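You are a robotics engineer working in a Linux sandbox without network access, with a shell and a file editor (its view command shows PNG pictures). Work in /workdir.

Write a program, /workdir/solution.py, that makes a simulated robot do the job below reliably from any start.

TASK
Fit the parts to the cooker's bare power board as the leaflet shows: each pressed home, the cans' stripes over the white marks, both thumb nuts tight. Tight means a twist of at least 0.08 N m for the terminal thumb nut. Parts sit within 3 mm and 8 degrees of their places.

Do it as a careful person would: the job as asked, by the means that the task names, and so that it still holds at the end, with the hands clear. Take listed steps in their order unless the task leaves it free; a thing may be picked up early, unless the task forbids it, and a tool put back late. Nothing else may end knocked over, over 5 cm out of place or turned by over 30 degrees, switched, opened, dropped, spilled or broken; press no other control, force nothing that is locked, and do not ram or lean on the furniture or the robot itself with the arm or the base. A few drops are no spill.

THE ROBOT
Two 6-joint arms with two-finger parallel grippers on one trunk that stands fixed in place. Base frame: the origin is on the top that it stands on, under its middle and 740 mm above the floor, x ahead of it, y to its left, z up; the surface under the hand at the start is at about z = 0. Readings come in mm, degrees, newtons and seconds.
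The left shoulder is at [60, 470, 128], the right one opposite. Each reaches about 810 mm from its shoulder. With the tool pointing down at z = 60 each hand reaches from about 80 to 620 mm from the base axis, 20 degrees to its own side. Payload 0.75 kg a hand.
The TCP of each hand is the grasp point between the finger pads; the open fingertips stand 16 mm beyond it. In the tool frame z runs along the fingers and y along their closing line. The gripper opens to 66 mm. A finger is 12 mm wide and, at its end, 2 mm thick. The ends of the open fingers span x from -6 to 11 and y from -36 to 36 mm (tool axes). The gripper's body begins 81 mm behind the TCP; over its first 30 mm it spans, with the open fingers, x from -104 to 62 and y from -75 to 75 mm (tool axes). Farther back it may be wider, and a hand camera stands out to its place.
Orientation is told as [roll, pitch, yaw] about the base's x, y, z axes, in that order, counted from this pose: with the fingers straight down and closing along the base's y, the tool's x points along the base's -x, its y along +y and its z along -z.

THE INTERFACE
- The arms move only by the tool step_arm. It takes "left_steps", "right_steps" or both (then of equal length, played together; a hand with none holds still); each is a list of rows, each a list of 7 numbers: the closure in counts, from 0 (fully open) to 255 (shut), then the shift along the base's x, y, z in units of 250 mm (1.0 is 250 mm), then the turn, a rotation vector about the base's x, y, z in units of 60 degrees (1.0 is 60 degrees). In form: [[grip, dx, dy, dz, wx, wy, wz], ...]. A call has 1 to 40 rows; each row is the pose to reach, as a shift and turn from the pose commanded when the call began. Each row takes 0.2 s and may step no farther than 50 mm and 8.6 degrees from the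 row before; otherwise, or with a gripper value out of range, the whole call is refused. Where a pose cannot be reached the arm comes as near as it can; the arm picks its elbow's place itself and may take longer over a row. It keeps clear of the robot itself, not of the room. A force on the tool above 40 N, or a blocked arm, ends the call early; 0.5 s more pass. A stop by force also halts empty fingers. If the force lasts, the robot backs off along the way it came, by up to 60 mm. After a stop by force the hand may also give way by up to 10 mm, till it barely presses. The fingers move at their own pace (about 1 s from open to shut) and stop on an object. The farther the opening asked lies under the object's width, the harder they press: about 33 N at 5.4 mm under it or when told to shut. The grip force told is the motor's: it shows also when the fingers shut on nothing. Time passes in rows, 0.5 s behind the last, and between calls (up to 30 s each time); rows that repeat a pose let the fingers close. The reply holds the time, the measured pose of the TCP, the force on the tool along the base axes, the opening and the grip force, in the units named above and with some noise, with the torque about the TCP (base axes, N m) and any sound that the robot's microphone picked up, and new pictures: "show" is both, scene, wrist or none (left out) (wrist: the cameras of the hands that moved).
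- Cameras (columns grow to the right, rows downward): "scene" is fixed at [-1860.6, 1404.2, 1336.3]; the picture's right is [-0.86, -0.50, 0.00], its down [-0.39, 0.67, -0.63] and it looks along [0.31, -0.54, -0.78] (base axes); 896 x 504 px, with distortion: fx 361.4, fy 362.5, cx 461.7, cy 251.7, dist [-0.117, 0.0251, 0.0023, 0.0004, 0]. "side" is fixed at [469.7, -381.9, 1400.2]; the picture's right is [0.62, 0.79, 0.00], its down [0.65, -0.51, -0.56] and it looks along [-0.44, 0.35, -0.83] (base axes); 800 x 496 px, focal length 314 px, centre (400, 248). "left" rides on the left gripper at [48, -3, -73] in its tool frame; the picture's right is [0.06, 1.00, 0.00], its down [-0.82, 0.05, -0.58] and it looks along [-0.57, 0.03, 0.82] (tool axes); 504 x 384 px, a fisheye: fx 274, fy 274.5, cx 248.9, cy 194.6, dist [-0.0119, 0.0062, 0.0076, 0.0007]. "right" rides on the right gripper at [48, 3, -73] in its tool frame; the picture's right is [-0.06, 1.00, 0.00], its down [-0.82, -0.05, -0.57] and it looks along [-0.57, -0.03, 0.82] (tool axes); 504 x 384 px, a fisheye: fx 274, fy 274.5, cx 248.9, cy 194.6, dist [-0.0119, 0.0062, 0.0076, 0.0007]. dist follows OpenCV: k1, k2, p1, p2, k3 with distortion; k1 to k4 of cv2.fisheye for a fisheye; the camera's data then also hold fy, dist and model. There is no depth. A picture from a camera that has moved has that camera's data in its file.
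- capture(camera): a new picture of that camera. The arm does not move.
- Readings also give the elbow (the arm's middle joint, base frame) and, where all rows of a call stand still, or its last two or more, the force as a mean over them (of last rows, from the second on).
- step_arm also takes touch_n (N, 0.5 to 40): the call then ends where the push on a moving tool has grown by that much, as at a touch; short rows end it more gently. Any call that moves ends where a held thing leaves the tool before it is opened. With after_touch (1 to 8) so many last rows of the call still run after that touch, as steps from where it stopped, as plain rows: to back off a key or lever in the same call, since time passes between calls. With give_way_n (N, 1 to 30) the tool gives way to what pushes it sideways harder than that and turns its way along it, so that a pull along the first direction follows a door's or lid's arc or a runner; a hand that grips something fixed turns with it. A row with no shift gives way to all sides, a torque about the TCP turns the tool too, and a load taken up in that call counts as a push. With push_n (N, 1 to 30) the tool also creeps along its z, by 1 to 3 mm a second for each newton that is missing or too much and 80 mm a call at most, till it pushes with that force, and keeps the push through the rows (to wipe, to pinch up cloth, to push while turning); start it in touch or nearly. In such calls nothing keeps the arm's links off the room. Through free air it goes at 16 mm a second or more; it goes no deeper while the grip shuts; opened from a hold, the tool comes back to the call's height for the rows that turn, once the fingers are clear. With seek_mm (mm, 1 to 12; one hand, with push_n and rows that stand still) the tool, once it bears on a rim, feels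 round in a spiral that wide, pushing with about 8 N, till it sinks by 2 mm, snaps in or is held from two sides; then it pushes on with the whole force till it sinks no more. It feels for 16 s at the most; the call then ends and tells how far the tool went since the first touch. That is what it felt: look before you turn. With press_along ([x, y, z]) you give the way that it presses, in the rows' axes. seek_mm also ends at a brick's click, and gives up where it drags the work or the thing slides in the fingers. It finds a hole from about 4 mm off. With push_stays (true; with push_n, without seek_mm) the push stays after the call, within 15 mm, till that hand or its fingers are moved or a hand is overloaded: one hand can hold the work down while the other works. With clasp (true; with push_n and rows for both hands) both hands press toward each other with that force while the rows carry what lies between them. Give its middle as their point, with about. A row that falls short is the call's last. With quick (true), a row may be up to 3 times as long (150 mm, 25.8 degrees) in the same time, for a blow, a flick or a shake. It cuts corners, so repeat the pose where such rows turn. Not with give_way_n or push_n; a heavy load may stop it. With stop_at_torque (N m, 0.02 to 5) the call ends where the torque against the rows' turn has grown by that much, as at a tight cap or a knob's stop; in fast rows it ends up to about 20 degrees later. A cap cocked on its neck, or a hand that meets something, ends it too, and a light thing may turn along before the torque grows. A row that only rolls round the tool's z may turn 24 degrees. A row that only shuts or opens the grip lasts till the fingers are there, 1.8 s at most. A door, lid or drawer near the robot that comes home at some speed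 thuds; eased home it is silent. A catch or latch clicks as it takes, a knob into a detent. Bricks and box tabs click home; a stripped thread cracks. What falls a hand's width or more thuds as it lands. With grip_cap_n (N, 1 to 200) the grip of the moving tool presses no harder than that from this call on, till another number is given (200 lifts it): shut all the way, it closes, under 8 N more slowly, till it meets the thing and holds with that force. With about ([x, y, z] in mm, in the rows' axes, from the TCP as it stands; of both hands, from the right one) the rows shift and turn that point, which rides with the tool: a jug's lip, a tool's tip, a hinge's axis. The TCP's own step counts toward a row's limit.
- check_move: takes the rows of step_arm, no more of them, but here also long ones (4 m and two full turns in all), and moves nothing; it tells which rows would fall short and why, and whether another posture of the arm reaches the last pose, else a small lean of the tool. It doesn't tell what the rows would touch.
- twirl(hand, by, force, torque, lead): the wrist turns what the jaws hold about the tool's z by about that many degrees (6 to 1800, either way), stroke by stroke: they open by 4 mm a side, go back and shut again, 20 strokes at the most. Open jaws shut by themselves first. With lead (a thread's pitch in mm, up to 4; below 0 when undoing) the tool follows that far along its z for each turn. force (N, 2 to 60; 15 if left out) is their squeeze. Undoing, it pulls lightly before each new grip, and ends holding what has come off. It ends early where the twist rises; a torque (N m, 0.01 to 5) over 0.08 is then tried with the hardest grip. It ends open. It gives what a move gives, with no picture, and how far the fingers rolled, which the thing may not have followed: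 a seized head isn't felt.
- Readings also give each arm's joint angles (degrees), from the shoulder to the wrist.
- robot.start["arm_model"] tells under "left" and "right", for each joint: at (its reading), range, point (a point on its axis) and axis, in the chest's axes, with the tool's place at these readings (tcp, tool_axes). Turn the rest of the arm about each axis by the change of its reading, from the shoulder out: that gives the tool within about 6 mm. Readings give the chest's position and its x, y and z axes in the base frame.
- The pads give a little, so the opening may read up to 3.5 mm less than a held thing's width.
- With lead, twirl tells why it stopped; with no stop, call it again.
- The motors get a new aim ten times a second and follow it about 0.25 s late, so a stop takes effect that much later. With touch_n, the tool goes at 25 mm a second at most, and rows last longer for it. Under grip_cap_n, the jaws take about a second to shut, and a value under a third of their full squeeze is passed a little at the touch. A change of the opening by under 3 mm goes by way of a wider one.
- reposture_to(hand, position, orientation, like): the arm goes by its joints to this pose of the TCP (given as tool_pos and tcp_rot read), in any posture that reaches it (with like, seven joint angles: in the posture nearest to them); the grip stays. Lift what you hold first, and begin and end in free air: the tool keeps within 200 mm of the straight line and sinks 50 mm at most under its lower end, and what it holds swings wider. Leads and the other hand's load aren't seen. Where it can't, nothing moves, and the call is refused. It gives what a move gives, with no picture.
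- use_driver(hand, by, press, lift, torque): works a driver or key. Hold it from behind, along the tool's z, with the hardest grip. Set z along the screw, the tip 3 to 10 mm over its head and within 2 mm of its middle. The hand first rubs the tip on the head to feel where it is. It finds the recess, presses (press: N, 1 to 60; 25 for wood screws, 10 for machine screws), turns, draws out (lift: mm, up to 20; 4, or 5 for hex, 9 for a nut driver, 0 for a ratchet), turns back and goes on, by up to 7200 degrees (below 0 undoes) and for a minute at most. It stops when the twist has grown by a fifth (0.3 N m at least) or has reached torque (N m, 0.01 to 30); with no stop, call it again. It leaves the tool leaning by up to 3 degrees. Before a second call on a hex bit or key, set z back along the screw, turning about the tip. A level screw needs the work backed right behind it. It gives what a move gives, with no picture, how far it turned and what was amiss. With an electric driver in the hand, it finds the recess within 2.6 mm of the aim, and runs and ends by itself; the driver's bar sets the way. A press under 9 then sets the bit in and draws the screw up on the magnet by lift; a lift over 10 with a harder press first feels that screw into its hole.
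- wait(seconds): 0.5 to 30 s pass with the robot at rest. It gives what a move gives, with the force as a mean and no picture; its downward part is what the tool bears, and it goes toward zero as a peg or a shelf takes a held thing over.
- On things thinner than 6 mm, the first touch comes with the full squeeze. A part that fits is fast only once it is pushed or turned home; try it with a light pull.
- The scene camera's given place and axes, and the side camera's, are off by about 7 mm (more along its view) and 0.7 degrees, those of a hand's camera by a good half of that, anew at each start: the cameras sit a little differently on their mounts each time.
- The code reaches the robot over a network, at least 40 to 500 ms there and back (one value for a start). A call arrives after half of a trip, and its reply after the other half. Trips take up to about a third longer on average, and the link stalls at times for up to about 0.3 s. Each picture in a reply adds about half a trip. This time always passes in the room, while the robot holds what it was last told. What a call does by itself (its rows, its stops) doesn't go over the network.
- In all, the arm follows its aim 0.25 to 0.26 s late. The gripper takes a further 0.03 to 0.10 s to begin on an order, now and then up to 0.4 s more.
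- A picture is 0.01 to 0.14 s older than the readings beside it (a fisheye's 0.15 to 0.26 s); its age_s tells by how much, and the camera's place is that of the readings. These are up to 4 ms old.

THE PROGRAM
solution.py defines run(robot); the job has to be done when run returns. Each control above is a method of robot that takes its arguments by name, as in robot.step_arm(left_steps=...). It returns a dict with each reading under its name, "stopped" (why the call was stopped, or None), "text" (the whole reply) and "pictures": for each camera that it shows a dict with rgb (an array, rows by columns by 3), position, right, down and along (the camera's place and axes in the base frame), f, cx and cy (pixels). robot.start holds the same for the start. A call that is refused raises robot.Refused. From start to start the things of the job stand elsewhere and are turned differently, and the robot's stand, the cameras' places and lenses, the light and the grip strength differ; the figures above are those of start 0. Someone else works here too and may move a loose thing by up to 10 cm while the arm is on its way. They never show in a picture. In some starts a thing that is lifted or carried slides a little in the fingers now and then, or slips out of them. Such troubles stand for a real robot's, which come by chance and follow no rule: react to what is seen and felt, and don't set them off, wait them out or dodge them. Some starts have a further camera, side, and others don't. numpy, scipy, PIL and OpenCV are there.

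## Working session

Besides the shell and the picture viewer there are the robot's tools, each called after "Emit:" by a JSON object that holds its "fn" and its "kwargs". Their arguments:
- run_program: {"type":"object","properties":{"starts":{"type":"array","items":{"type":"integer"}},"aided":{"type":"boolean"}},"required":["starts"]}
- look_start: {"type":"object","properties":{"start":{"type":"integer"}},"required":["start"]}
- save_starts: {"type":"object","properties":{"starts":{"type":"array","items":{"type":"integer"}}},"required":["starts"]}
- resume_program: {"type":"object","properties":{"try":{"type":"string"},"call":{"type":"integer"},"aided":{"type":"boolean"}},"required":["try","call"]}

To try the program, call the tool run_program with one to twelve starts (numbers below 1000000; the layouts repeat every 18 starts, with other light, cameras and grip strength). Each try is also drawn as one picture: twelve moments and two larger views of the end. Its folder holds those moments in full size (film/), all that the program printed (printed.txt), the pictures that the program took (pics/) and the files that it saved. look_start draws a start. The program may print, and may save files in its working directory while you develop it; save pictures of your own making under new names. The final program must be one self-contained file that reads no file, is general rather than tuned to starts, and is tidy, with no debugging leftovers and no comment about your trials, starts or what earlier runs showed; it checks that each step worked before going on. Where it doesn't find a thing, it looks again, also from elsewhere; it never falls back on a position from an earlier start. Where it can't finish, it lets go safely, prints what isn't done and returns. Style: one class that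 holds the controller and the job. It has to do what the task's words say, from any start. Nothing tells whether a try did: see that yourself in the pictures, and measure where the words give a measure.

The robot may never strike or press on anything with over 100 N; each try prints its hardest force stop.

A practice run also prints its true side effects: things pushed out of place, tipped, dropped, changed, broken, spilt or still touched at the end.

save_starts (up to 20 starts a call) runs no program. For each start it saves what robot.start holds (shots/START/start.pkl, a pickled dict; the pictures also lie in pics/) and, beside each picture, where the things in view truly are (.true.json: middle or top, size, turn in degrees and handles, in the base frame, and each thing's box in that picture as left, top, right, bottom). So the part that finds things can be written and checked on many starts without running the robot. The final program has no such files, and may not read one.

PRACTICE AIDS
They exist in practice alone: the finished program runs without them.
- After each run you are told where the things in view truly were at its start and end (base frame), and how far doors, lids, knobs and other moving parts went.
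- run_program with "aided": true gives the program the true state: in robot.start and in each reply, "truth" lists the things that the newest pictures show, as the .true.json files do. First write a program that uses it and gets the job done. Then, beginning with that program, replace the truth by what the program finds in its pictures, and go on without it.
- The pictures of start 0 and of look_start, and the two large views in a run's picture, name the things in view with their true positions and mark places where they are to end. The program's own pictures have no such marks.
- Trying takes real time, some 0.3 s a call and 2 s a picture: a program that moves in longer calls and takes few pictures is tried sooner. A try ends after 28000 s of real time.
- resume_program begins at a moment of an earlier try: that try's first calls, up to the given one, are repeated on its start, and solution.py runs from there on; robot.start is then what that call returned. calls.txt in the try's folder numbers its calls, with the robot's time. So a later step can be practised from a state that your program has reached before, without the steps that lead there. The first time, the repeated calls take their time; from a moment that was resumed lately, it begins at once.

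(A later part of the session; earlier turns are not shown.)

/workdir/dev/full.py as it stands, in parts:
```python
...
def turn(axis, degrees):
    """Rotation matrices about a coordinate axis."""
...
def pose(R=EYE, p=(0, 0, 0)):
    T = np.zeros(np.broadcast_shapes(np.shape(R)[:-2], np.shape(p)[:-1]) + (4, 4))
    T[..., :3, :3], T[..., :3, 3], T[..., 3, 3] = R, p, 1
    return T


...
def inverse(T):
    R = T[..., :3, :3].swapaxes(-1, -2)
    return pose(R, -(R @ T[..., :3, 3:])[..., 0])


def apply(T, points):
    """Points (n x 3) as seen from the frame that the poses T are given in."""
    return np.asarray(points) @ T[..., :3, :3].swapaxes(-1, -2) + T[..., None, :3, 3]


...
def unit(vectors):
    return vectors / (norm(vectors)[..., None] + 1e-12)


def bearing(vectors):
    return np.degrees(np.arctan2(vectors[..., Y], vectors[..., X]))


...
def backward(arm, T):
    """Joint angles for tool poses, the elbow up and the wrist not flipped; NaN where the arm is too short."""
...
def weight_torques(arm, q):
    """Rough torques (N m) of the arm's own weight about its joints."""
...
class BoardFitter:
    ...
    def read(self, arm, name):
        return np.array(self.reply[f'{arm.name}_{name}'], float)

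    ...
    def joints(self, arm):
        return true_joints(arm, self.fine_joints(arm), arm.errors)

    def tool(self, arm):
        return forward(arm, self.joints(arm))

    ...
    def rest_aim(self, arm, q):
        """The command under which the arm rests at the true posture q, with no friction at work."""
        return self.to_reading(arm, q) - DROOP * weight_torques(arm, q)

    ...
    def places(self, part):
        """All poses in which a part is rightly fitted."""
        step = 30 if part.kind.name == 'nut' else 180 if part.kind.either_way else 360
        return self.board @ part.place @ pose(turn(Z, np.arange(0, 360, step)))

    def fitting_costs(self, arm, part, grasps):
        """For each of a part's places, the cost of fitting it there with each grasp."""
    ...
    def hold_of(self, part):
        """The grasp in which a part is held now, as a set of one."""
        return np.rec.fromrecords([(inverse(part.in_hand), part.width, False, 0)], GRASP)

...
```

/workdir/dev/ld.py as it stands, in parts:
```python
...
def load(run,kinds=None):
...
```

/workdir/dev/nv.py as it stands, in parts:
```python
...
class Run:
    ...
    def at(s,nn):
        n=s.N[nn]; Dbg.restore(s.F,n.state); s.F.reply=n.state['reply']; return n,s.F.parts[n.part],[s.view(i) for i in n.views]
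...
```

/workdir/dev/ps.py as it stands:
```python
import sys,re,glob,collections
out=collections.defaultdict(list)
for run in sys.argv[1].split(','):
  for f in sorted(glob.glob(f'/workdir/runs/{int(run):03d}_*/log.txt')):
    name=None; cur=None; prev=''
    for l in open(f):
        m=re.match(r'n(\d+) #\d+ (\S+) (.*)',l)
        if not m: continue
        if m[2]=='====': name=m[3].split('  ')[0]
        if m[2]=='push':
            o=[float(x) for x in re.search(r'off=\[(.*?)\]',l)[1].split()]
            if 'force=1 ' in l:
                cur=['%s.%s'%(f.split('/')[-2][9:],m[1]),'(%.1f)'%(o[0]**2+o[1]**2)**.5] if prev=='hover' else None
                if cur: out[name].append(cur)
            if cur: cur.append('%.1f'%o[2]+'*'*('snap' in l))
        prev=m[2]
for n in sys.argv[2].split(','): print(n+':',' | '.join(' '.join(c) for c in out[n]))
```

Emit:
{"fn": "run_program", "kwargs": {"starts": [74,73,77,79,80,75,76,78], "aided": true}}

```text
start 74: the program ran to its end; ended at 586 s after 245 calls; force stops 0; side effects: none; picture: runs/027_start74/film.png
truly, at the start (base frame, mm): power transistor middle [178.0, -200.0, 29.0], turned -90.0 degrees; bridge rectifier middle [288.0, -140.0, 29.0], turned -90.0 degrees; finned heat sink middle [432.0, 129.0, 22.0], turned -69.0 degrees; black box capacitor middle [299.0, -306.0, 9.0], turned -174.0 degrees; blue box capacitor middle [134.0, 235.0, 19.0], turned 90.0 degrees; ring choke middle [392.0, 28.0, 19.0], turned -120.0 degrees; yellow box capacitor middle [392.0, -157.0, 19.0], turned -155.0 degrees; disc varistor middle [233.0, 275.0, 27.0], turned -90.0 degrees; brown can capacitor middle [242.0, -290.0, 8.0], turned -72.0 degrees; small transformer middle [77.0, 271.0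, 12.0], turned -131.0 degrees; blue can capacitor middle [108.0, 164.0, 6.0], turned -4.0 degrees; blue can capacitor middle [111.0, -265.0, 6.0], turned -164.0 degrees; round buzzer middle [164.0, 353.0, 7.0], turned 117.0 degrees; spring clip middle [144.0, 15.0, 26.0], turned -90.0 degrees; spring clip middle [144.0, -35.0, 26.0], turned -90.0 degrees; terminal thumb nut middle [219.0, 242.0, 27.0], turned -8.0 degrees
truly, at the end (base frame, mm): power transistor middle [178.0, -200.0, 29.0], turned -90.0 degrees; bridge rectifier middle [288.0, -140.0, 29.0], turned -90.0 degrees; finned heat sink middle [310.0, 5.0, 51.0], turned -90.0 degrees; black box capacitor middle [299.0, -306.0, 9.0], turned -174.0 degrees; blue box capacitor middle [134.0, 234.0, 19.0], turned 90.0 degrees; ring choke middle [392.0, 28.0, 19.0], turned -120.0 degrees; yellow box capacitor middle [392.0, -157.0, 19.0], turned -155.0 degrees; brown can capacitor middle [242.0, -290.0, 8.0], turned -72.0 degrees; blue can capacitor middle [213.0, 27.0, 49.0], turned -90.0 degrees; blue can capacitor middle [213.0, -6.0, 49.0], turned -90.0 degrees; spring clip middle [144.0, 15.0, 26.0], turned -90.0 degrees; terminal thumb nut middle [301.0, -221.0, 27.0], turned 159.0 degrees; ceramic fuse middle [143.0, 85.0, 25.0], turned -90.0 degrees; power board leaflet middle [554.0, 127.0, 133.0], turned -90.0 degrees; supply job board middle [463.0, 465.0, -169.0], turned -90.0 degrees; circuit board holder middle [263.0, 35.0, 38.0], turned -90.0 degrees
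Setback: the left hand missed the blue can.

start 73: the program ran to its end; ended at 253 s after 118 calls; force stops 0; side effects: none; picture: runs/027_start73/film.png
truly, at the start (base frame, mm): bridge rectifier middle [238.0, -140.0, 29.0], turned -90.0 degrees; finned heat sink middle [51.0, 334.0, 16.0], turned -143.0 degrees; black box capacitor middle [360.0, -265.0, 13.0], turned 88.0 degrees; blue box capacitor middle [326.0, 172.0, 19.0], turned -155.0 degrees; ring choke middle [75.0, -301.0, 7.0], turned 73.0 degrees; yellow box capacitor middle [400.0, -34.0, 7.0], turned -122.0 degrees; disc varistor middle [183.0, 275.0, 27.0], turned -90.0 degrees; blue can capacitor middle [155.0, 318.0, 18.0], turned -176.0 degrees; blue can capacitor middle [320.0, -255.0, 18.0], turned 151.0 degrees; round buzzer middle [395.0, 162.0, 7.0], turned -98.0 degrees; terminal thumb nut middle [288.0, 227.0, 27.0], turned -13.0 degrees; terminal thumb nut middle [164.0, -200.0, 27.0], turned 63.0 degrees; power board leaflet middle [523.0, 91.0, 133.0], turned -90.0 degrees; circuit board holder middle [213.0, 35.0, 38.0], turned -90.0 degrees; circuit job board middle [208.0, 35.0, 16.0], turned -90.0 degrees
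truly, at the end (base frame, mm): finned heat sink middle [260.0, 5.0, 51.0], turned -90.0 degrees; black box capacitor middle [360.0, -265.0, 13.0], turned 88.0 degrees; blue box capacitor middle [326.0, 172.0, 19.0], turned -155.0 degrees; ring choke middle [75.0, -301.0, 7.0], turned 73.0 degrees; yellow box capacitor middle [400.0, -34.0, 7.0], turned -122.0 degrees; brown can capacitor middle [193.0, 68.0, 51.0], turned -90.0 degrees; small transformer middle [20.0, 221.0, 12.0], turned -1.0 degrees; blue can capacitor middle [320.0, -255.0, 18.0], turned 151.0 degrees; round buzzer middle [395.0, 162.0, 7.0], turned -98.0 degrees; spring clip middle [94.0, 15.0, 26.0], turned -90.0 degrees; spring clip middle [94.0, -35.0, 26.0], turned -90.0 degrees; terminal thumb nut middle [288.0, 227.0, 27.0], turned -13.0 degrees; ceramic fuse middle [93.0, 85.0, 25.0], turned -90.0 degrees; power board leaflet middle [523.0, 91.0, 133.0], turned -90.0 degrees; circuit board holder middle [213.0, 35.0, 38.0], turned -90.0 degrees
Setback: the left hand missed the heat sink.

start 77: the program ran to its end; ended at 85 s after 27 calls; force stops 0; side effects: none; picture: runs/027_start77/film.png
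truly, at the start (base frame, mm): power transistor middle [228.0, -200.0, 29.0], turned -90.0 degrees; bridge rectifier middle [338.0, -140.0, 29.0], turned -90.0 degrees; finned heat sink middle [167.0, 204.0, 22.0], turned 6.0 degrees; black box capacitor middle [486.0, -238.0, 9.0], turned 64.0 degrees; blue box capacitor middle [471.0, 287.0, 7.0], turned 152.0 degrees; ring choke middle [501.0, 71.0, 7.0], turned -174.0 degrees; yellow box capacitor middle [395.0, -257.0, 19.0], turned -109.0 degrees; disc varistor middle [283.0, 275.0, 27.0], turned -90.0 degrees; brown can capacitor middle [474.0, -181.0, 8.0], turned 66.0 degrees; small transformer middle [225.0, 375.0, 12.0], turned 162.0 degrees; blue can capacitor middle [437.0, 0.0, 18.0], turned 8.0 degrees; blue can capacitor middle [231.0, -247.0, 18.0], turned 135.0 degrees; round buzzer middle [436.0, -35.0, 21.0], turned 129.0 degrees; spring clip middle [194.0, 15.0, 26.0], turned -90.0 degrees; spring clip middle [194.0, -35.0, 26.0], turned -90.0 degrees; terminal thumb nut middle [310.0, 258.0, 27.0], turned -109.0 degrees
truly, at the end (base frame, mm): power transistor middle [228.0, -200.0, 29.0], turned -90.0 degrees; bridge rectifier middle [338.0, -140.0, 29.0], turned -90.0 degrees; finned heat sink middle [167.0, 204.0, 22.0], turned 6.0 degrees; black box capacitor middle [486.0, -238.0, 9.0], turned 64.0 degrees; blue box capacitor middle [471.0, 287.0, 7.0], turned 152.0 degrees; ring choke middle [501.0, 71.0, 7.0], turned -174.0 degrees; yellow box capacitor middle [395.0, -257.0, 19.0], turned -109.0 degrees; brown can capacitor middle [474.0, -181.0, 8.0], turned 66.0 degrees; small transformer middle [225.0, 375.0, 12.0], turned 162.0 degrees; blue can capacitor middle [437.0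, 0.0, 18.0], turned 8.0 degrees; blue can capacitor middle [231.0, -247.0, 18.0], turned 135.0 degrees; round buzzer middle [304.0, -344.0, 7.0], turned -91.0 degrees; spring clip middle [194.0, 15.0, 26.0], turned -90.0 degrees; spring clip middle [194.0, -35.0, 26.0], turned -90.0 degrees; terminal thumb nut middle [263.0, -176.0, 27.0], turned 80.0 degrees; ceramic fuse middle [193.0, 85.0, 25.0], turned -90.0 degrees
Setback: the right hand did not get to [294. -10.  97.].
Setback: the right hand did not get to [294. -10.  97.].
Setback: the right hand did not get to [294. -10.  97.].
Setback: the right hand did not get to [294. -10.  97.].
Setback: the right hand did not get to [294. -10.  97.].
Setback: the right hand did not get to [294. -10.  97.].
Setback: the right hand did not get to [294. -10.  97.].
Setback: the right hand did not get to [294. -10.  97.].
Setback: the right hand did not get to [294. -10.  97.].
Setback: the right hand did not get to [294. -10.  97.].
Setback: the right hand did not get to [294. -10.  97.].
Setback: the right hand did not get to [294. -10.  97.].

start 79: the program ran to its end; ended at 197 s after 88 calls; force stops 0; side effects: none; picture: runs/027_start79/film.png
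truly, at the start (base frame, mm): power transistor middle [228.0, -200.0, 29.0], turned -90.0 degrees; bridge rectifier middle [338.0, -140.0, 29.0], turned -90.0 degrees; finned heat sink middle [462.0, 79.0, 17.0], turned -97.0 degrees; black box capacitor middle [287.0, -223.0, 31.0], turned -76.0 degrees; blue box capacitor middle [227.0, 359.0, 12.0], turned -126.0 degrees; ring choke middle [288.0, -291.0, 7.0], turned -10.0 degrees; yellow box capacitor middle [130.0, -156.0, 15.0], turned 168.0 degrees; disc varistor middle [283.0, 275.0, 27.0], turned -90.0 degrees; brown can capacitor middle [206.0, -319.0, 8.0], turned 81.0 degrees; small transformer middle [461.0, 308.0, 12.0], turned -109.0 degrees; blue can capacitor middle [474.0, 284.0, 6.0], turned -150.0 degrees; blue can capacitor middle [183.0, 208.0, 18.0], turned 92.0 degrees; round buzzer middle [205.0, 153.0, 21.0], turned 41.0 degrees; spring clip middle [194.0, 15.0, 26.0], turned -90.0 degrees; spring clip middle [194.0, -35.0, 26.0], turned -90.0 degrees; terminal thumb nut middle [376.0, 265.0, 27.0], turned -154.0 degrees
truly, at the end (base frame, mm): finned heat sink middle [462.0, 79.0, 17.0], turned -97.0 degrees; black box capacitor middle [287.0, -223.0, 31.0], turned -76.0 degrees; blue box capacitor middle [227.0, 359.0, 12.0], turned -126.0 degrees; ring choke middle [288.0, -291.0, 7.0], turned -10.0 degrees; yellow box capacitor middle [130.0, -156.0, 15.0], turned 168.0 degrees; brown can capacitor middle [206.0, -319.0, 8.0], turned 81.0 degrees; small transformer middle [461.0, 308.0, 12.0], turned -109.0 degrees; blue can capacitor middle [263.0, 28.0, 49.0], turned -90.0 degrees; spring clip middle [194.0, 15.0, 26.0], turned -90.0 degrees; spring clip middle [194.0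, -35.0, 26.0], turned -90.0 degrees; terminal thumb nut middle [366.0, -189.0, 27.0], turned -52.0 degrees; ceramic fuse middle [193.0, 85.0, 25.0], turned -90.0 degrees; circuit board holder middle [313.0, 35.0, 38.0], turned -90.0 degrees; circuit job board middle [308.0, 35.0, 16.0], turned -90.0 degrees

start 80: the program ran to its end; ended at 350 s after 149 calls; force stops 0; side effects: none; picture: runs/027_start80/film.png
truly, at the start (base frame, mm): power transistor middle [178.0, -200.0, 29.0], turned -90.0 degrees; bridge rectifier middle [288.0, -140.0, 29.0], turned -90.0 degrees; finned heat sink middle [121.0, 222.0, 21.0], turned 88.0 degrees; black box capacitor middle [427.0, 100.0, 17.0], turned -99.0 degrees; blue box capacitor middle [326.0, 324.0, 19.0], turned -169.0 degrees; ring choke middle [73.0, -344.0, 15.0], turned 137.0 degrees; yellow box capacitor middle [427.0, -175.0, 7.0], turned -80.0 degrees; disc varistor middle [233.0, 275.0, 27.0], turned -90.0 degrees; brown can capacitor middle [412.0, -6.0, 8.0], turned -144.0 degrees; small transformer middle [206.0, 375.0, 12.0], turned -59.0 degrees; blue can capacitor middle [183.0, 238.0, 28.0], turned -60.0 degrees; round buzzer middle [419.0, -105.0, 7.0], turned -175.0 degrees; spring clip middle [144.0, 15.0, 26.0], turned -90.0 degrees; spring clip middle [144.0, -35.0, 26.0], turned -90.0 degrees; terminal thumb nut middle [367.0, 219.0, 27.0], turned 180.0 degrees; terminal thumb nut middle [217.0, -223.0, 27.0], turned 159.0 degrees
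truly, at the end (base frame, mm): bridge rectifier middle [288.0, -140.0, 29.0], turned -90.0 degrees; finned heat sink middle [121.0, 222.0, 21.0], turned 88.0 degrees; black box capacitor middle [427.0, 100.0, 17.0], turned -99.0 degrees; blue box capacitor middle [326.0, 324.0, 19.0], turned -169.0 degrees; ring choke middle [73.0, -344.0, 15.0], turned 137.0 degrees; yellow box capacitor middle [427.0, -175.0, 7.0], turned -80.0 degrees; brown can capacitor middle [412.0, -6.0, 8.0], turned -144.0 degrees; small transformer middle [206.0, 375.0, 12.0], turned -59.0 degrees; blue can capacitor middle [213.0, 27.0, 49.0], turned -90.0 degrees; blue can capacitor middle [54.0, -146.0, 6.0], turned -104.0 degrees; spring clip middle [144.0, 15.0, 26.0], turned -90.0 degrees; spring clip middle [144.0, -35.0, 26.0], turned -90.0 degrees; terminal thumb nut middle [367.0, 219.0, 27.0], turned 180.0 degrees; terminal thumb nut middle [217.0, -223.0, 27.0], turned 159.0 degrees; ceramic fuse middle [143.0, 85.0, 25.0], turned -90.0 degrees; circuit board holder middle [263.0, 35.0, 38.0], turned -90.0 degrees
Setback: the left hand missed the buzzer.

start 75: the program ran to its end; ended at 444 s after 194 calls; force stops 0; side effects: none; picture: runs/027_start75/film.png
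truly, at the start (base frame, mm): power transistor middle [128.0, -200.0, 29.0], turned -90.0 degrees; bridge rectifier middle [238.0, -140.0, 29.0], turned -90.0 degrees; finned heat sink middle [208.0, 343.0, 21.0], turned 53.0 degrees; black box capacitor middle [306.0, -37.0, 24.0], turned 91.0 degrees; blue box capacitor middle [284.0, 321.0, 19.0], turned 179.0 degrees; ring choke middle [390.0, -49.0, 7.0], turned -116.0 degrees; yellow box capacitor middle [314.0, -320.0, 7.0], turned -161.0 degrees; disc varistor middle [183.0, 275.0, 27.0], turned -90.0 degrees; brown can capacitor middle [378.0, -139.0, 8.0], turned -142.0 degrees; small transformer middle [341.0, 178.0, 24.0], turned 91.0 degrees; blue can capacitor middle [294.0, 169.0, 18.0], turned -179.0 degrees; round buzzer middle [372.0, 142.0, 7.0], turned 179.0 degrees; terminal thumb nut middle [192.0, 232.0, 27.0], turned 82.0 degrees; terminal thumb nut middle [293.0, -218.0, 27.0], turned -115.0 degrees; power board leaflet middle [520.0, 42.0, 133.0], turned -93.0 degrees; circuit board holder middle [213.0, 35.0, 38.0], turned -90.0 degrees
truly, at the end (base frame, mm): power transistor middle [128.0, -200.0, 29.0], turned -90.0 degrees; bridge rectifier middle [238.0, -140.0, 29.0], turned -90.0 degrees; finned heat sink middle [206.0, 344.0, 21.0], turned 53.0 degrees; black box capacitor middle [309.0, -37.0, 24.0], turned 91.0 degrees; blue box capacitor middle [284.0, 321.0, 19.0], turned 179.0 degrees; ring choke middle [390.0, -49.0, 7.0], turned -116.0 degrees; yellow box capacitor middle [314.0, -320.0, 7.0], turned -161.0 degrees; brown can capacitor middle [378.0, -139.0, 8.0], turned -142.0 degrees; small transformer middle [341.0, 178.0, 24.0], turned 90.0 degrees; round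 buzzer middle [202.0, -9.0, 44.0], turned 91.0 degrees; spring clip middle [94.0, 15.0, 26.0], turned -90.0 degrees; spring clip middle [94.0, -35.0, 26.0], turned -90.0 degrees; terminal thumb nut middle [293.0, -218.0, 27.0], turned -115.0 degrees; ceramic fuse middle [93.0, 85.0, 25.0], turned -90.0 degrees; power board leaflet middle [520.0, 42.0, 133.0], turned -93.0 degrees; circuit board holder middle [214.0, 34.0, 38.0], turned -89.0 degrees

start 76: the program ran to its end; ended at 104 s after 49 calls; force stops 0; side effects: none; picture: runs/027_start76/film.png
truly, at the start (base frame, mm): power transistor middle [128.0, -200.0, 29.0], turned -90.0 degrees; bridge rectifier middle [238.0, -140.0, 29.0], turned -90.0 degrees; finned heat sink middle [37.0, 157.0, 15.0], turned -99.0 degrees; black box capacitor middle [376.0, -84.0, 18.0], turned -45.0 degrees; blue box capacitor middle [349.0, 87.0, 19.0], turned 144.0 degrees; ring choke middle [275.0, -292.0, 7.0], turned -179.0 degrees; yellow box capacitor middle [77.0, -258.0, 19.0], turned -136.0 degrees; disc varistor middle [183.0, 275.0, 27.0], turned -90.0 degrees; brown can capacitor middle [379.0, -50.0, 8.0], turned 145.0 degrees; small transformer middle [381.0, 110.0, 8.0], turned 77.0 degrees; blue can capacitor middle [249.0, 418.0, 6.0], turned -79.0 degrees; blue can capacitor middle [362.0, 1.0, 6.0], turned 91.0 degrees; round buzzer middle [152.0, 171.0, 19.0], turned -178.0 degrees; spring clip middle [94.0, -35.0, 26.0], turned -90.0 degrees; terminal thumb nut middle [288.0, 205.0, 27.0], turned 83.0 degrees; terminal thumb nut middle [300.0, -169.0, 27.0], turned 54.0 degrees
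truly, at the end (base frame, mm): power transistor middle [128.0, -200.0, 29.0], turned -90.0 degrees; bridge rectifier middle [238.0, -140.0, 29.0], turned -90.0 degrees; finned heat sink middle [37.0, 157.0, 15.0], turned -99.0 degrees; black box capacitor middle [376.0, -84.0, 18.0], turned -45.0 degrees; blue box capacitor middle [349.0, 87.0, 19.0], turned 143.0 degrees; ring choke middle [275.0, -292.0, 7.0], turned -179.0 degrees; yellow box capacitor middle [77.0, -258.0, 19.0], turned -136.0 degrees; brown can capacitor middle [379.0, -50.0, 8.0], turned 145.0 degrees; small transformer middle [199.0, 29.0, 47.0], turned -90.0 degrees; blue can capacitor middle [362.0, 1.0, 6.0], turned 91.0 degrees; spring clip middle [94.0, 15.0, 26.0], turned -90.0 degrees; spring clip middle [94.0, -35.0, 26.0], turned -90.0 degrees; terminal thumb nut middle [288.0, 205.0, 27.0], turned 83.0 degrees; terminal thumb nut middle [300.0, -169.0, 27.0], turned 54.0 degrees; ceramic fuse middle [93.0, 85.0, 25.0], turned -90.0 degrees; power board leaflet middle [505.0, 110.0, 133.0], turned -91.0 degrees

start 78: the program ran to its end; ended at 109 s after 50 calls; force stops 0; side effects: none; picture: runs/027_start78/film.png
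truly, at the start (base frame, mm): power transistor middle [178.0, -250.0, 29.0], turned -90.0 degrees; bridge rectifier middle [288.0, -190.0, 29.0], turned -90.0 degrees; finned heat sink middle [417.0, 46.0, 23.0], turned -131.0 degrees; black box capacitor middle [375.0, -358.0, 9.0], turned 9.0 degrees; blue box capacitor middle [409.0, 215.0, 15.0], turned -98.0 degrees; ring choke middle [136.0, -270.0, 19.0], turned -92.0 degrees; yellow box capacitor middle [174.0, -333.0, 12.0], turned 66.0 degrees; disc varistor middle [233.0, 225.0, 27.0], turned -90.0 degrees; brown can capacitor middle [305.0, -359.0, 8.0], turned 148.0 degrees; small transformer middle [215.0, 308.0, 10.0], turned -28.0 degrees; blue can capacitor middle [145.0, 154.0, 20.0], turned -101.0 degrees; blue can capacitor middle [397.0, -208.0, 18.0], turned -171.0 degrees; round buzzer middle [268.0, 307.0, 7.0], turned 117.0 degrees; spring clip middle [144.0, -35.0, 26.0], turned -90.0 degrees; spring clip middle [144.0, -85.0, 26.0], turned -90.0 degrees; terminal thumb nut middle [279.0, 241.0, 27.0], turned -47.0 degrees
truly, at the end (base frame, mm): bridge rectifier middle [288.0, -190.0, 29.0], turned -90.0 degrees; finned heat sink middle [417.0, 46.0, 23.0], turned -131.0 degrees; black box capacitor middle [375.0, -358.0, 9.0], turned 9.0 degrees; blue box capacitor middle [409.0, 215.0, 15.0], turned -98.0 degrees; ring choke middle [136.0, -270.0, 19.0], turned -92.0 degrees; yellow box capacitor middle [174.0, -333.0, 12.0], turned 66.0 degrees; brown can capacitor middle [243.0, 17.0, 51.0], turned -90.0 degrees; small transformer middle [215.0, 308.0, 10.0], turned -28.0 degrees; blue can capacitor middle [397.0, -208.0, 18.0], turned -171.0 degrees; spring clip middle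 [144.0, -35.0, 26.0], turned -90.0 degrees; spring clip middle [144.0, -85.0, 26.0], turned -90.0 degrees; ceramic fuse middle [143.0, 35.0, 25.0], turned -90.0 degrees; power board leaflet middle [550.0, -83.0, 133.0], turned -89.0 degrees
```

```bash
cd /workdir/dev; timeout 100 python3 ps.py 27 "buzzer,blue can,brown can,transformer,heat sink"; ./M 27:77 1 16 . "anchor|====|misfit" | cut -c1-130 | head -14; ./M 27:75 1 999 . "anchor|====|misfit|push" | cut -c1-110 | head -50
```

```text
buzzer: 
blue can: 
brown can: 
transformer: 
heat sink: 
n2 again d[-0.3 0 0.6] r[0 1 0] T[4 -4 1] tilt 0 sc=65 sh=0.69
n4 chain R 1.2 (w14 t15 p[0 0 8]) picktilt 13
n5 pregrasp d[0.6 0.4 0.5] r[0 0 0] T[4 -5 1] tilt 0 sh=0.86 opening=28.00
n6 take off=[-0.1 0.2 0.3] opening=12.40
n7 feel d[0 0.4 0] r[0 0 0] T[4 -5 0] tilt 1 sc=61 sh=0.83
n8 chain R 1 (w14 t15 p[0 0 7])
n9 examine d[-2.5 -2 0.5] r[3 -2 63] T[5 0 0] tilt 59 sure=False slid=False sc=[39.4 70.6]
n10 chain R 2.6 (w14 t15 p[0 -1 7])
n11 TROUBLE why=the right hand did not get to [294. -10. 97.]
n12 chain R 2.6 (w14 t15 p[0 -1 7])
n13 TROUBLE why=the right hand did not get to [294. -10. 97.]
n14 chain R 2.6 (w14 t15 p[0 -1 7])
n15 TROUBLE why=the right hand did not get to [294. -10. 97.]
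n16 chain R 2.6 (w14 t15 p[0 -1 7])
n2 again d[0.2 0.3 0.1] r[0 1 0] T[0 5 0] tilt 90 sc=101 sh=0.76
n4 chain R 15.6 (w14 t45 p[0 0 8]) picktilt 45
n5 pregrasp d[1.2 -0.1 -1.3] r[0 0 0] T[2 4 0] tilt 90 sh=0.85 opening=22.00
n6 take off=[-0.7 0.2 -0.9] opening=12.20
n7 feel d[0 0.1 0] r[0 0 0] T[0 4 0] tilt 90 sc=69 sh=0.92
n8 chain R 9.6 (w14 t45 p[0 -1 8])
n10 feel d[-0.1 0.2 0.1] r[0 0 0] T[2 2 0] tilt 1 sc=12 sh=0.88
n11 hover miss=[-1.8 -1.5 25.4]
n13 feel d[0 0 0] r[0 0 0] T[3 3 0] tilt 1 sc=8 sh=0.79
n14 hover miss=[0.4 0.1 -0.2]
n18 chain R 11.4 (w14 t46 p[0 -1 6])
n20 feel d[0 0.1 0] r[0 0 0] T[2 2 0] tilt 0 sc=6 sh=0.87
n21 hover miss=[0 -1 26.3]
n23 feel d[-0.1 -0.1 0] r[0 0 0] T[2 2 0] tilt 1 sc=9 sh=0.83
n24 hover miss=[0.6 -0.7 0.5]
n26 feel d[0 0 0] r[0 0 0] T[2 2 -1] tilt 1 sc=5 sh=0.80
n27 hover miss=[0.1 -0.2 0.4]
n31 chain R 13.6 (w14 t47 p[0 -1 6])
n32 examine d[-0.3 -0.9 -1.7] r[0 1 0] T[1 2 -1] tilt 26 sure=False slid=False sc=[49.1 67.6]
n33 chain R 13.5 (w14 t47 p[0 -1 6])
n35 feel d[0.2 -0.2 -0.1] r[0 0 0] T[2 2 -2] tilt 2 sc=7 sh=0.82
n36 hover miss=[-1.9 -1 26]
n38 feel d[-0.4 -0.2 0] r[0 0 0] T[2 2 -2] tilt 2 sc=5 sh=0.77
n39 hover miss=[0.5 -0.7 0.3]
n41 feel d[0 0 0] r[0 0 0] T[2 3 -1] tilt 2 sc=7 sh=0.78
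n42 hover miss=[-0.1 -0.3 0.2]
n46 chain R 12.9 (w14 t48 p[0 -1 6])
n48 feel d[0 -0.1 0] r[0 0 0] T[1 3 -1] tilt 2 sc=12 sh=0.84
n49 hover miss=[-0.4 -0.9 30.9]
n51 feel d[-0.3 -0.2 -0.1] r[0 0 0] T[2 3 -2] tilt 2 sc=8 sh=0.78
n52 hover miss=[0.4 -0.1 0.5]
n56 chain R 12.6 (w14 t48 p[0 0 6])
n58 feel d[0.2 0.5 0.1] r[0 0 0] T[2 3 -2] tilt 2 sc=5 sh=0.85
n59 hover miss=[-2.8 0.3 26.2]
n61 feel d[0 -0.2 -0.1] r[0 0 0] T[2 2 -2] tilt 2 sc=6 sh=0.75
n62 hover miss=[0.6 -0.1 0.2]
n66 chain R 13 (w14 t49 p[0 -1 6])
n68 feel d[0.1 0.1 0] r[0 0 0] T[1 2 -1] tilt 1 sc=7 sh=0.87
n69 hover miss=[-3.8 -0.6 27.7]
n71 feel d[-0.1 0 0] r[0 0 0] T[2 2 0] tilt 1 sc=12 sh=0.82
n72 hover miss=[-0.1 -0.9 -0.5]
n74 feel d[0 0 0] r[0 0 0] T[1 3 -1] tilt 2 sc=4 sh=0.82
n75 hover miss=[0.2 -0.4 0.7]
n79 chain R 13.3 (w14 t49 p[0 -1 6])
n81 feel d[0.1 0.1 0] r[0 0 0] T[1 3 -1] tilt 5 sc=2 sh=0.88
n82 hover miss=[-0.5 0 26.6]
n84 feel d[-0.2 -0.2 -0.1] r[0 0 0] T[1 3 -1] tilt 5 sc=5 sh=0.80
n85 hover miss=[0.3 -1.2 0.2]
n87 feel d[0 0 0] r[0 0 0] T[2 2 0] tilt 5 sc=3 sh=0.82
n88 hover miss=[0 -0.1 0.4]
```

```bash
cd /workdir/dev; sed -i "s/'force=1 ' in l/'force=1 ' in l or 'force=-2 ' in l/" ps.py; timeout 100 python3 ps.py 27 "buzzer,blue can,brown can,transformer,heat sink"; ./M 27:75 1 999 "push force=(-2|10)" xx | cut -c1-60 | sed 's/push force//' | tr '\n' ' '; echo; ./M 27:75 89 999 . "anchor|misfit|push|hover" | cut -c1-110; tail -32 ../runs/027_start77/log.txt | grep '  #' | cut -c1-120; grep -B4 -A2 '^n9 ' ../runs/027_start77/log.txt | grep '  #'| cut -c1-120; timeout 100 python3 nv.py fit r16 s220 27:77 9 27:75 32 raw 26 51 74 87 fit 51 87;  ./M 27:79 1 999 . "anchor|misfit|push|hover" | cut -c1-110
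```

```text
buzzer: 75.15 (1.5) 7.6 5.8 5.4 | 75.28 (1.6) 7.7 6.3 6.2 | 75.43 (1.5) 8.6 7.3 7.1 | 75.53 (1.1) 7.4 6.7 4.8 | 75.63 (1.6) 8.5 8.2 6.4 | 75.76 (0.8) 7.1 7.1 6.9 | 75.89 (1.1) 7.5 7.3 6.7 | 75.99 (1.1) 7.5 7.2 7.1 | 75.112 (1.1) 7.2 5.9 5.3 | 75.124 (2.2) 7.5 7.2 6.2 | 75.134 (1.2) 6.6 5.5 2.1 2.0 2.0 1.9 | 80.20 (1.3) 4.7 4.5 0.6 0.6 0.6 0.5
blue can: 74.62 (0.8) 6.6 6.5 4.7 | 74.82 (0.9) 6.2 4.2 0.6* | 74.112 (1.0) 5.0 2.0 -0.9* | 79.20 (1.0) 4.9 4.4 2.4 -0.5 -2.0* | 79.48 (1.3) 5.8 3.7 1.7 -1.5* | 80.58 (1.5) 5.0 2.9 -0.5*
brown can: 73.54 (1.4) 4.8 2.7 -0.4* | 78.23 (0.8) 5.5 2.9 -0.5*
transformer: 76.20 (1.4) 6.4 2.4 0.6 -1.5*
heat sink: 73.30 (0.8) 2.9 -0.3* | 74.23 (1.0) 4.8 -1.1*

n92 chain R 13.2 (w14 t49 p[0 -1 6])
n94 feel d[0.2 0.1 0] r[0 0 0] T[2 2 -1] tilt 5 sc=2 sh=0.88
n97 feel d[-0.1 -0.2 -0.1] r[0 0 0] T[1 2 -1] tilt 4 sc=3 sh=0.76
n102 chain R 13.1 (w14 t49 p[0 -1 6])
n104 feel d[0.1 0.2 0.1] r[0 0 0] T[2 3 -1] tilt 5 sc=1 sh=0.87
n107 feel d[-0.1 -0.1 0] r[0 0 0] T[2 2 -1] tilt 4 sc=1 sh=0.82
n110 feel d[0 0 0] r[0 0 0] T[2 3 -2] tilt 4 sc=4 sh=0.80
n115 chain R 13 (w14 t48 p[0 -1 6])
n116 examine d[0.1 -0.9 -0.1] r[-2 4 -141] T[1 2 0] tilt 28 sure=False slid=False sc=[43.6 66]
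n117 chain R 12.8 (w14 t46 p[0 0 6])
n119 feel d[0 0.3 -0.1] r[0 0 0] T[2 2 -1] tilt 4 sc=7 sh=0.86
n122 feel d[0.1 0 0] r[0 0 0] T[2 2 -1] tilt 4 sc=5 sh=0.76
n127 chain R 15.1 (w14 t47 p[0 0 5])
n129 feel d[-0.1 -0.3 0.1] r[0 0 0] T[2 3 -1] tilt 4 sc=4 sh=0.87
n132 feel d[0.2 0.1 -0.1] r[0 0 0] T[1 2 -1] tilt 4 sc=0 sh=0.76
n143 inspect at[198 -10 48] up[0 0 1] T[4 2 1] tilt 3 sc=62 sh=0.83 lead=0.30
n147 inspect at[198 -10 48] up[0 0 1] T[4 1 1] tilt 3 sc=47 sh=0.85 lead=0.06
n152 pressed home name=buzzer height=0.60 sounds=snap
n155 sits d[0 0 0] r[0 0 0] T[4 1 1] tilt 0 sc=26 sh=0.84 flipped=26.66
  #22 61s l park/park/travel [347.1, 412.8, 206.5] [0.3, -3.7, -12.5] F [-1.0, -1.0, -2.8] op 60.0 0.0 quick=True 
  #23 76s r set_down/go/travel [314.4, -338.9, 61.7] [-0.1, 0.4, 30.0] F [-1.3, 0.4, -0.4] op 12.4 32.9 quick=True 
  #24 78s r set_down/slide [314.7, -339.8, 27.5] [0.0, 0.5, 30.1] F [0.7, 0.7, 2.6] op 12.4 33.2  
  #25 80s r set_down/withdraw/set_opening [315.9, -339.0, 27.5] [-0.1, 0.1, 30.0] F [4.8, 1.7, 0.7] op 24.4 0.0  
  #26 83s r set_down/withdraw/slide [315.8, -339.2, 65.9] [-0.2, 0.0, 30.0] F [0.5, 0.9, -1.1] op 24.4 0.1  
  #27 85s r park/park/travel [333.0, -423.5, 206.8] [-0.2, 0.3, 12.3] F [-0.4, -0.2, -2.3] op 24.4 0.0 quick=True 
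  #20 52s l examine/look_from/travel [248.5, 11.0, 241.0] [-49.5, 2.5, -57.5] F [-5.1, 6.5, -5.3] op 60.0 0.0 quick=True
  #21 54s l examine/look_from/travel [260.5, 6.4, 216.9] [-77.1, 6.8, -68.1] F [3.5, -3.7, 0.9] op 60.0 0.1 quick=True 
  #22 61s l park/park/travel [347.1, 412.8, 206.5] [0.3, -3.7, -12.5] F [-1.0, -1.0, -2.8] op 60.0 0.0 quick=True 
n1 ==== blue can t=2 real=1
n2 again d[-0.6 0.1 -0.1] r[0 0 -2] T[3 -5 -2] tilt 90 sc=113 sh=0.77
n4 chain LR 11.8 (w12 t105 p[0 0 4]) (w12 t0 p[0 0 16]) picktilt 17
n5 pregrasp d[0.2 0 0.6] r[0 0 0] T[3 -5 -2] tilt 90 sh=0.83 opening=20.50
n6 take off=[0.5 0.1 -1.1] opening=11.20
n7 feel d[0.1 0.2 0] r[1 2 -4] T[4 -5 -2] tilt 90 sc=96 sh=0.78
n8 chain LR 10.3 (w12 t107 p[-1 0 4]) (w12 t0 p[0 0 16])
n9 examine d[-0.9 1.5 0.8] r[-2 -2 0] T[-1 -3 -1] tilt 61 sure=True slid=False sc=[35.7 70]
n10 pregrasp d[-0.2 -0.3 -0.7] r[0 0 0] T[0 -3 -1] tilt 61 sh=0.77 opening=18.50
n11 take off=[0.6 0.1 -0.1] opening=11.20
n12 feel d[0 -0.1 -0.1] r[0 1 0] T[0 -4 0] tilt 61 sc=84 sh=0.87
n13 chain R 0.4 (w12 t1 p[-1 0 17])
n15 feel d[0.1 0 0] r[0 0 -1] T[1 -3 0] tilt 2 sc=58 sh=0.85
n18 feel d[0 0 0] r[0 0 0] T[1 -2 1] tilt 2 sc=50 sh=0.81
n29 sits d[0.2 1 -0.4] r[0 -1 24] T[1 -3 0] tilt 0 sc=42 sh=0.75 flipped=29.25
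! first verdict False
n33 inspect at[263 30 52] up[0 0 1] T[1 -3 0] tilt 0 sc=41 sh=0.77 lead=9.31
n34 chain L 0.2 (w12 t0 p[0 0 10]) picktilt 1
n35 pregrasp d[0 0 0] r[0 0 0] T[1 -3 0] tilt 0 sh=0.77 opening=26.50
n36 take off=[0.4 0 0.2] opening=11.20
! l pick/lift/slide heard: pop
n37 feel d[-0.4 0 -0.2] r[0 2 0] T[1 -3 1] tilt 0 sc=56 sh=0.83
n38 chain L 0.2 (w12 t2 p[0 0 10])
n40 feel d[0 0 0] r[0 0 0] T[1 -2 1] tilt 2 sc=48 sh=0.85
n43 feel d[0 0.2 -0.1] r[0 0 3] T[1 -2 0] tilt 3 sc=44 sh=0.80
n46 feel d[0 -0.2 0] r[0 0 -6] T[0 -2 1] tilt 2 sc=44 sh=0.80
n54 sits d[-0.8 0.1 -0.2] r[0 -1 -1] T[1 -3 0] tilt 1 sc=48 sh=0.83 flipped=36.51
```

View /tmp/o.png

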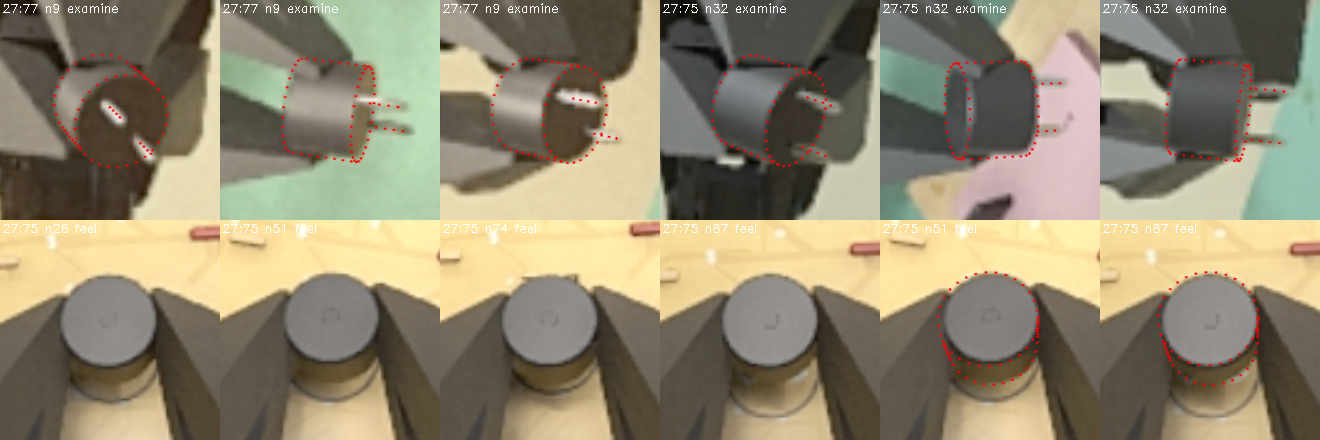

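```bash
cd /workdir/dev; cat > t_a.py <<'E'
from nv import *
np.set_printoptions(precision=2)
R=Run('27:75'); F=R.F
for nn in (13,26,41,51,61,132):
    n,p,V=R.at(nn); arm=p.holder; q0=F.joints(arm); T0=F.tool(arm); tip=apply(p.in_hand,[(0,0,-7)]); ax=T0[:3,:3].copy(); u=unit(ax[:,2]*(1,1,0)); A=np.c_[u,np.cross((0,0,1),u),(0,0,1)]
    print(nn,'q',q0.round(),'heading',bearing(u).round(), 'tip-place',(apply(T0,tip)[0]-(F.board@p.place)[:3,3])@A)
    for i in range(n.n+1,n.n+4):
        F.reply=R.C[i][2]; print('   ',(apply(F.tool(arm),tip)[0]-(F.board@p.place)[:3,3])@A,'dq',F.joints(arm)-q0,'F',F.read(arm,'wrist_force')@A)
R=Run('27:77'); F=R.F; n,p,V=R.at(12); arm=p.holder
way=F.fitting_costs(arm,p,F.hold_of(p)).argmin(); 
for yaw in (0,19): print(F.joints(arm),backward(arm,F.places(p)[way]@pose(turn(Z,yaw),(0,0,36))@inverse(p.in_hand)))
E
timeout 100 python3 t_a.py; grep -E "^n(12|25|40|50|60|131) " ../runs/027_start75/log.txt | cut -c1-100; ./M 27:80 1 36 . "anchor|misfit|hover" | cut -c1-110
```

```text
13 q [57. 46. 61. 38. 98. 55.] heading 179.0 tip-place [-1.16 -0.63  2.76]
    [-0.31 -0.71  1.07] dq [-0.15  0.38  0.06  0.66  0.1   0.06] F [ 7.43 11.57  5.8 ]
    [-0.03 -0.54 -0.74] dq [-0.12  0.79 -0.25  0.65  0.36  0.19] F [ 9.55 15.12  9.2 ]
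    [-0.32 -0.84 -1.11] dq [-0.11  0.84 -0.33  0.59  0.3   0.29] F [-3.78 -5.09 18.1 ]
26 q [57. 46. 61. 38. 99. 55.] heading 179.0 tip-place [-0.83 -0.28  3.32]
    [-0.79 -0.43  1.22] dq [-0.18  0.45 -0.06  0.51  0.08 -0.12] F [ 5.08 11.1   6.4 ]
    [-0.8  -0.77 -0.22] dq [-0.17  0.58 -0.03  0.53 -0.1   0.19] F [-0.23  1.4  12.  ]
    [-0.89 -0.78 -0.31] dq [-0.19  0.59 -0.02  0.55 -0.13  0.22] F [ 4.6  10.19 15.8 ]
41 q [57. 46. 62. 40. 99. 54.] heading 178.0 tip-place [-0.66 -0.24  3.07]
    [-0.83 -0.36  1.95] dq [-0.22  0.31  0.    0.56  0.08 -0.22] F [ 5.5 11.3  6.2]
    [-0.6  -0.54  0.68] dq [-0.19  0.42  0.06  0.56 -0.06 -0.03] F [-1.78 -0.56 12.5 ]
    [-0.67 -0.58  0.47] dq [-0.2   0.43  0.09  0.59 -0.12  0.19] F [-3.94 -1.64 17.8 ]
51 q [ 59.  55.  45.  36. 112.  50.] heading -168.0 tip-place [-1.1  -0.35  3.6 ]
    [-0.03 -0.43  1.01] dq [-0.08  0.46  0.01  0.52  0.09  0.02] F [ 9.99 10.18  5.3 ]
    [-0.17 -0.55  0.37] dq [-0.05  0.53 -0.04  0.43  0.04  0.01] F [-4.05 -3.75 14.7 ]
    [-0.13 -0.01 -1.56] dq [-0.08  0.72  0.04  0.4   0.    0.02] F [ 7.21  8.61 14.7 ]
61 q [55. 40. 74. 44. 88. 58.] heading 165.0 tip-place [-2.54 -0.47  3.38]
    [-1.93 -0.48  2.14] dq [-0.11  0.35 -0.02  0.5   0.18 -0.1 ] F [1.26 7.82 7.9 ]
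    [-1.85 -0.55  1.89] dq [-0.1   0.39 -0.03  0.53  0.17 -0.23] F [-1.91 -0.22 13.3 ]
    [-1.85 -0.85  0.05] dq [-0.07  0.59 -0.05  0.49  0.   -0.22] F [-1.47 -0.3  17.1 ]
132 q [55. 40. 74. 43. 87. 55.] heading 165.0 tip-place [-2.1  -0.83  2.6 ]
    [-1.96 -0.14  0.21] dq [-0.11  0.43 -0.03  0.27  0.22 -0.03] F [2.38 8.19 5.9 ]
    [-2.    0.09 -0.94] dq [-0.12  0.56 -0.02  0.24  0.21 -0.12] F [-0.03  0.51 10.6 ]
    [-2.02  0.47 -4.29] dq [-0.13  0.96 -0.02  0.22  0.12 -0.12] F [-1.86 -1.94 13.7 ]
[ 94.03  10.9  106.64 -84.04  60.69 -66.44] [  66.64   26.06   79.67   -9.82   62.45 -153.1 ]
[ 94.03  10.9  106.64 -84.04  60.69 -66.44] [  64.55   24.55   82.13   -4.43   58.96 -176.03]
n12 #21 anchor  match=0.92 area=10660 way=[0.4 -0.1 0.5] yaw=0.26
n25 #34 anchor  match=0.91 area=10452 way=[0.4 -0.1 0.5] yaw=0.26
n40 #57 anchor  match=0.90 area=10308 way=[0.5 -0.1 0.4] yaw=0.29
n50 #68 anchor  match=0.92 area=8255 way=[0.5 -0.2 0.6] yaw=0.24
n60 #77 anchor  match=0.92 area=12287 way=[1.8 -0.7 0.6] yaw=0.77
n131 #164 anchor  match=0.91 area=11978 way=[1.8 -0.6 0.5] yaw=0.80
n1 ==== buzzer t=2 real=1
n2 again d[0.5 -1.3 0.4] r[-1 0 0] T[1 -7 4] tilt 90 sc=90 sh=0.66
n4 chain LR 18.7 (w14 t120 p[0 0 2]) (w14 t0 p[0 0 8]) picktilt 31
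n5 pregrasp d[-1.1 -0.1 2.6] r[0 0 0] T[2 -5 4] tilt 90 sh=0.64 opening=19.00
! l pick/close_on/creep the force on the tool changed by as much as was asked
n6 TROUBLE why=the left hand missed the buzzer
n7 inspect at[419 -101 3] up[0.4 -0.9 0] T[1 -8 4] tilt 90 sc=90 sh=0.63 lead=11.22
n9 chain R 15.8 (w14 t45 p[0 0 8]) picktilt 43
n10 pregrasp d[-1 -1.1 -0.7] r[0 0 0] T[-1 -8 3] tilt 90 sh=0.84 opening=25.00
n11 take off=[-1.4 -0.4 -0.3] opening=12.40
n12 feel d[0.2 -0.6 -0.2] r[-2 -1 0] T[-1 -8 2] tilt 90 sc=24 sh=0.81
n13 chain R 10.7 (w14 t47 p[0 0 7])
n15 feel d[-0.1 0.1 0] r[0 0 0] T[1 -4 2] tilt 1 sc=33 sh=0.89
n18 feel d[0 0 0] r[0 0 0] T[1 -5 1] tilt 0 sc=19 sh=0.90
n20 push force=-2 off=[0 1.3 4.7]
n21 push force=5 off=[0.1 1.4 4.5]
n22 push force=10 off=[0.2 0.9 0.6]
n23 push force=14 off=[0.2 0.8 0.6]
n24 push force=18 off=[0.2 0.8 0.6]
n25 push force=22 off=[0.2 0.7 0.5]
n29 inspect at[249 -5 48] up[0.1 -0.1 1] T[2 -3 1] tilt 2 sc=63 sh=0.80 lead=0.16
n33 inspect at[249 -5 48] up[0 -0.1 1] T[2 -3 1] tilt 2 sc=49 sh=0.83 lead=0.48
n35 push force=-2 off=[0.1 0.9 3.9]
n36 push force=5 off=[-0.1 0.7 -0.2]
```

```bash
cd /workdir/dev; cat > t_fr2.py <<'E'
from nv import *
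np.set_printoptions(precision=2,suppress=True,linewidth=200)
R=pickle.load(open('/tmp/fr.pkl','rb'))
for j in (0,3,4,5):
    r=[x for x in R if abs(x['q1'][j]-x['q0'][j])>0.3]
    y=np.array([x['rest'][j]-x['q1'][j] for x in r]); t=np.array([x['tq'][j] for x in r]); sg=np.array([np.sign(x['push'][j]-x['rest'][j]) for x in r])
    A=np.c_[np.ones(len(r)),t,sg]; ok=abs(y)<2; c=np.linalg.lstsq(A[ok],y[ok],rcond=None)[0]; e=y-A@c
    print(j,len(r),c,'sd %.2f'%e[ok].std(),'tq',np.percentile(t,[5,50,95]))
    if j in(3,4):
        print([ (round(a,1),round(float(np.median(y[(t>a)&(t<a+.2)])),2)) for a in np.arange(-1,1,.2).tolist() if ((t>a)&(t<a+.2)).sum()>10])
        print(np.array([np.linalg.lstsq(A[m],y[m],rcond=None)[0][1] for s in range(72,81) for h in ('left','right') for m in [ok&np.array([x['s']==s and x['h']==h for x in r])]]))
E
python3 t_fr2.py; cat > t_a.py <<'E'
from nv import *
np.set_printoptions(precision=2)
R=Run('27:75'); F=R.F
for nn in (13,26,41,51):
    n,p,V=R.at(nn); arm=p.holder; q0=F.joints(arm); print(arm.aim-F.rest_aim(arm,q0), weight_torques(arm,q0))
E
python3 t_a.py
```

```text
0 3645 [0.02 0.   0.03] sd 0.15 tq [0. 0. 0.]
3 3017 [ 0.01 -0.54 -0.04] sd 0.17 tq [-0.51 -0.01  0.41]
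[(-1.0, 0.41), (-0.8, 0.34), (-0.6, 0.21), (-0.4, 0.14), (-0.2, 0.04), (-0.0, -0.01), (0.2, -0.13), (0.4, -0.21), (0.6, -0.26)]
[-0.56 -0.63 -0.78 -0.66 -0.5  -0.61 -0.44 -0.6  -0.49 -0.47 -0.58 -0.49 -0.58 -0.46 -0.44 -0.51 -0.44 -0.55]
4 4115 [-0.04 -0.22  0.  ] sd 0.23 tq [-0.31  0.12  0.46]
[(-0.8, 0.1), (-0.6, 0.13), (-0.4, 0.05), (-0.2, -0.02), (-0.0, -0.06), (0.2, -0.09), (0.4, -0.1), (0.6, -0.18)]
[-0.21 -0.36 -0.61 -0.55 -0.15 -0.23 -0.27 -0.18 -0.23 -0.17 -0.23 -0.24 -0.23 -0.19 -0.25 -0.27 -0.14 -0.23]
5 3611 [ 0.03 -0.03 -0.04] sd 0.22 tq [-0.07  0.    0.08]
[ 0.02  0.03 -0.02  0.03  0.14  0.05] [ 0.    9.43  3.73 -0.45 -0.31  0.  ]
[-0.01  0.13 -0.11  0.05  0.03 -0.03] [ 0.    9.44  3.72 -0.46 -0.32  0.  ]
[ 0.02  0.01 -0.07 -0.08 -0.03  0.02] [ 0.    9.43  3.7  -0.48 -0.33  0.  ]
[ 0.07  0.19 -0.24 -0.17  0.17  0.11] [ 0.    9.95  3.74 -0.43 -0.37  0.  ]
```

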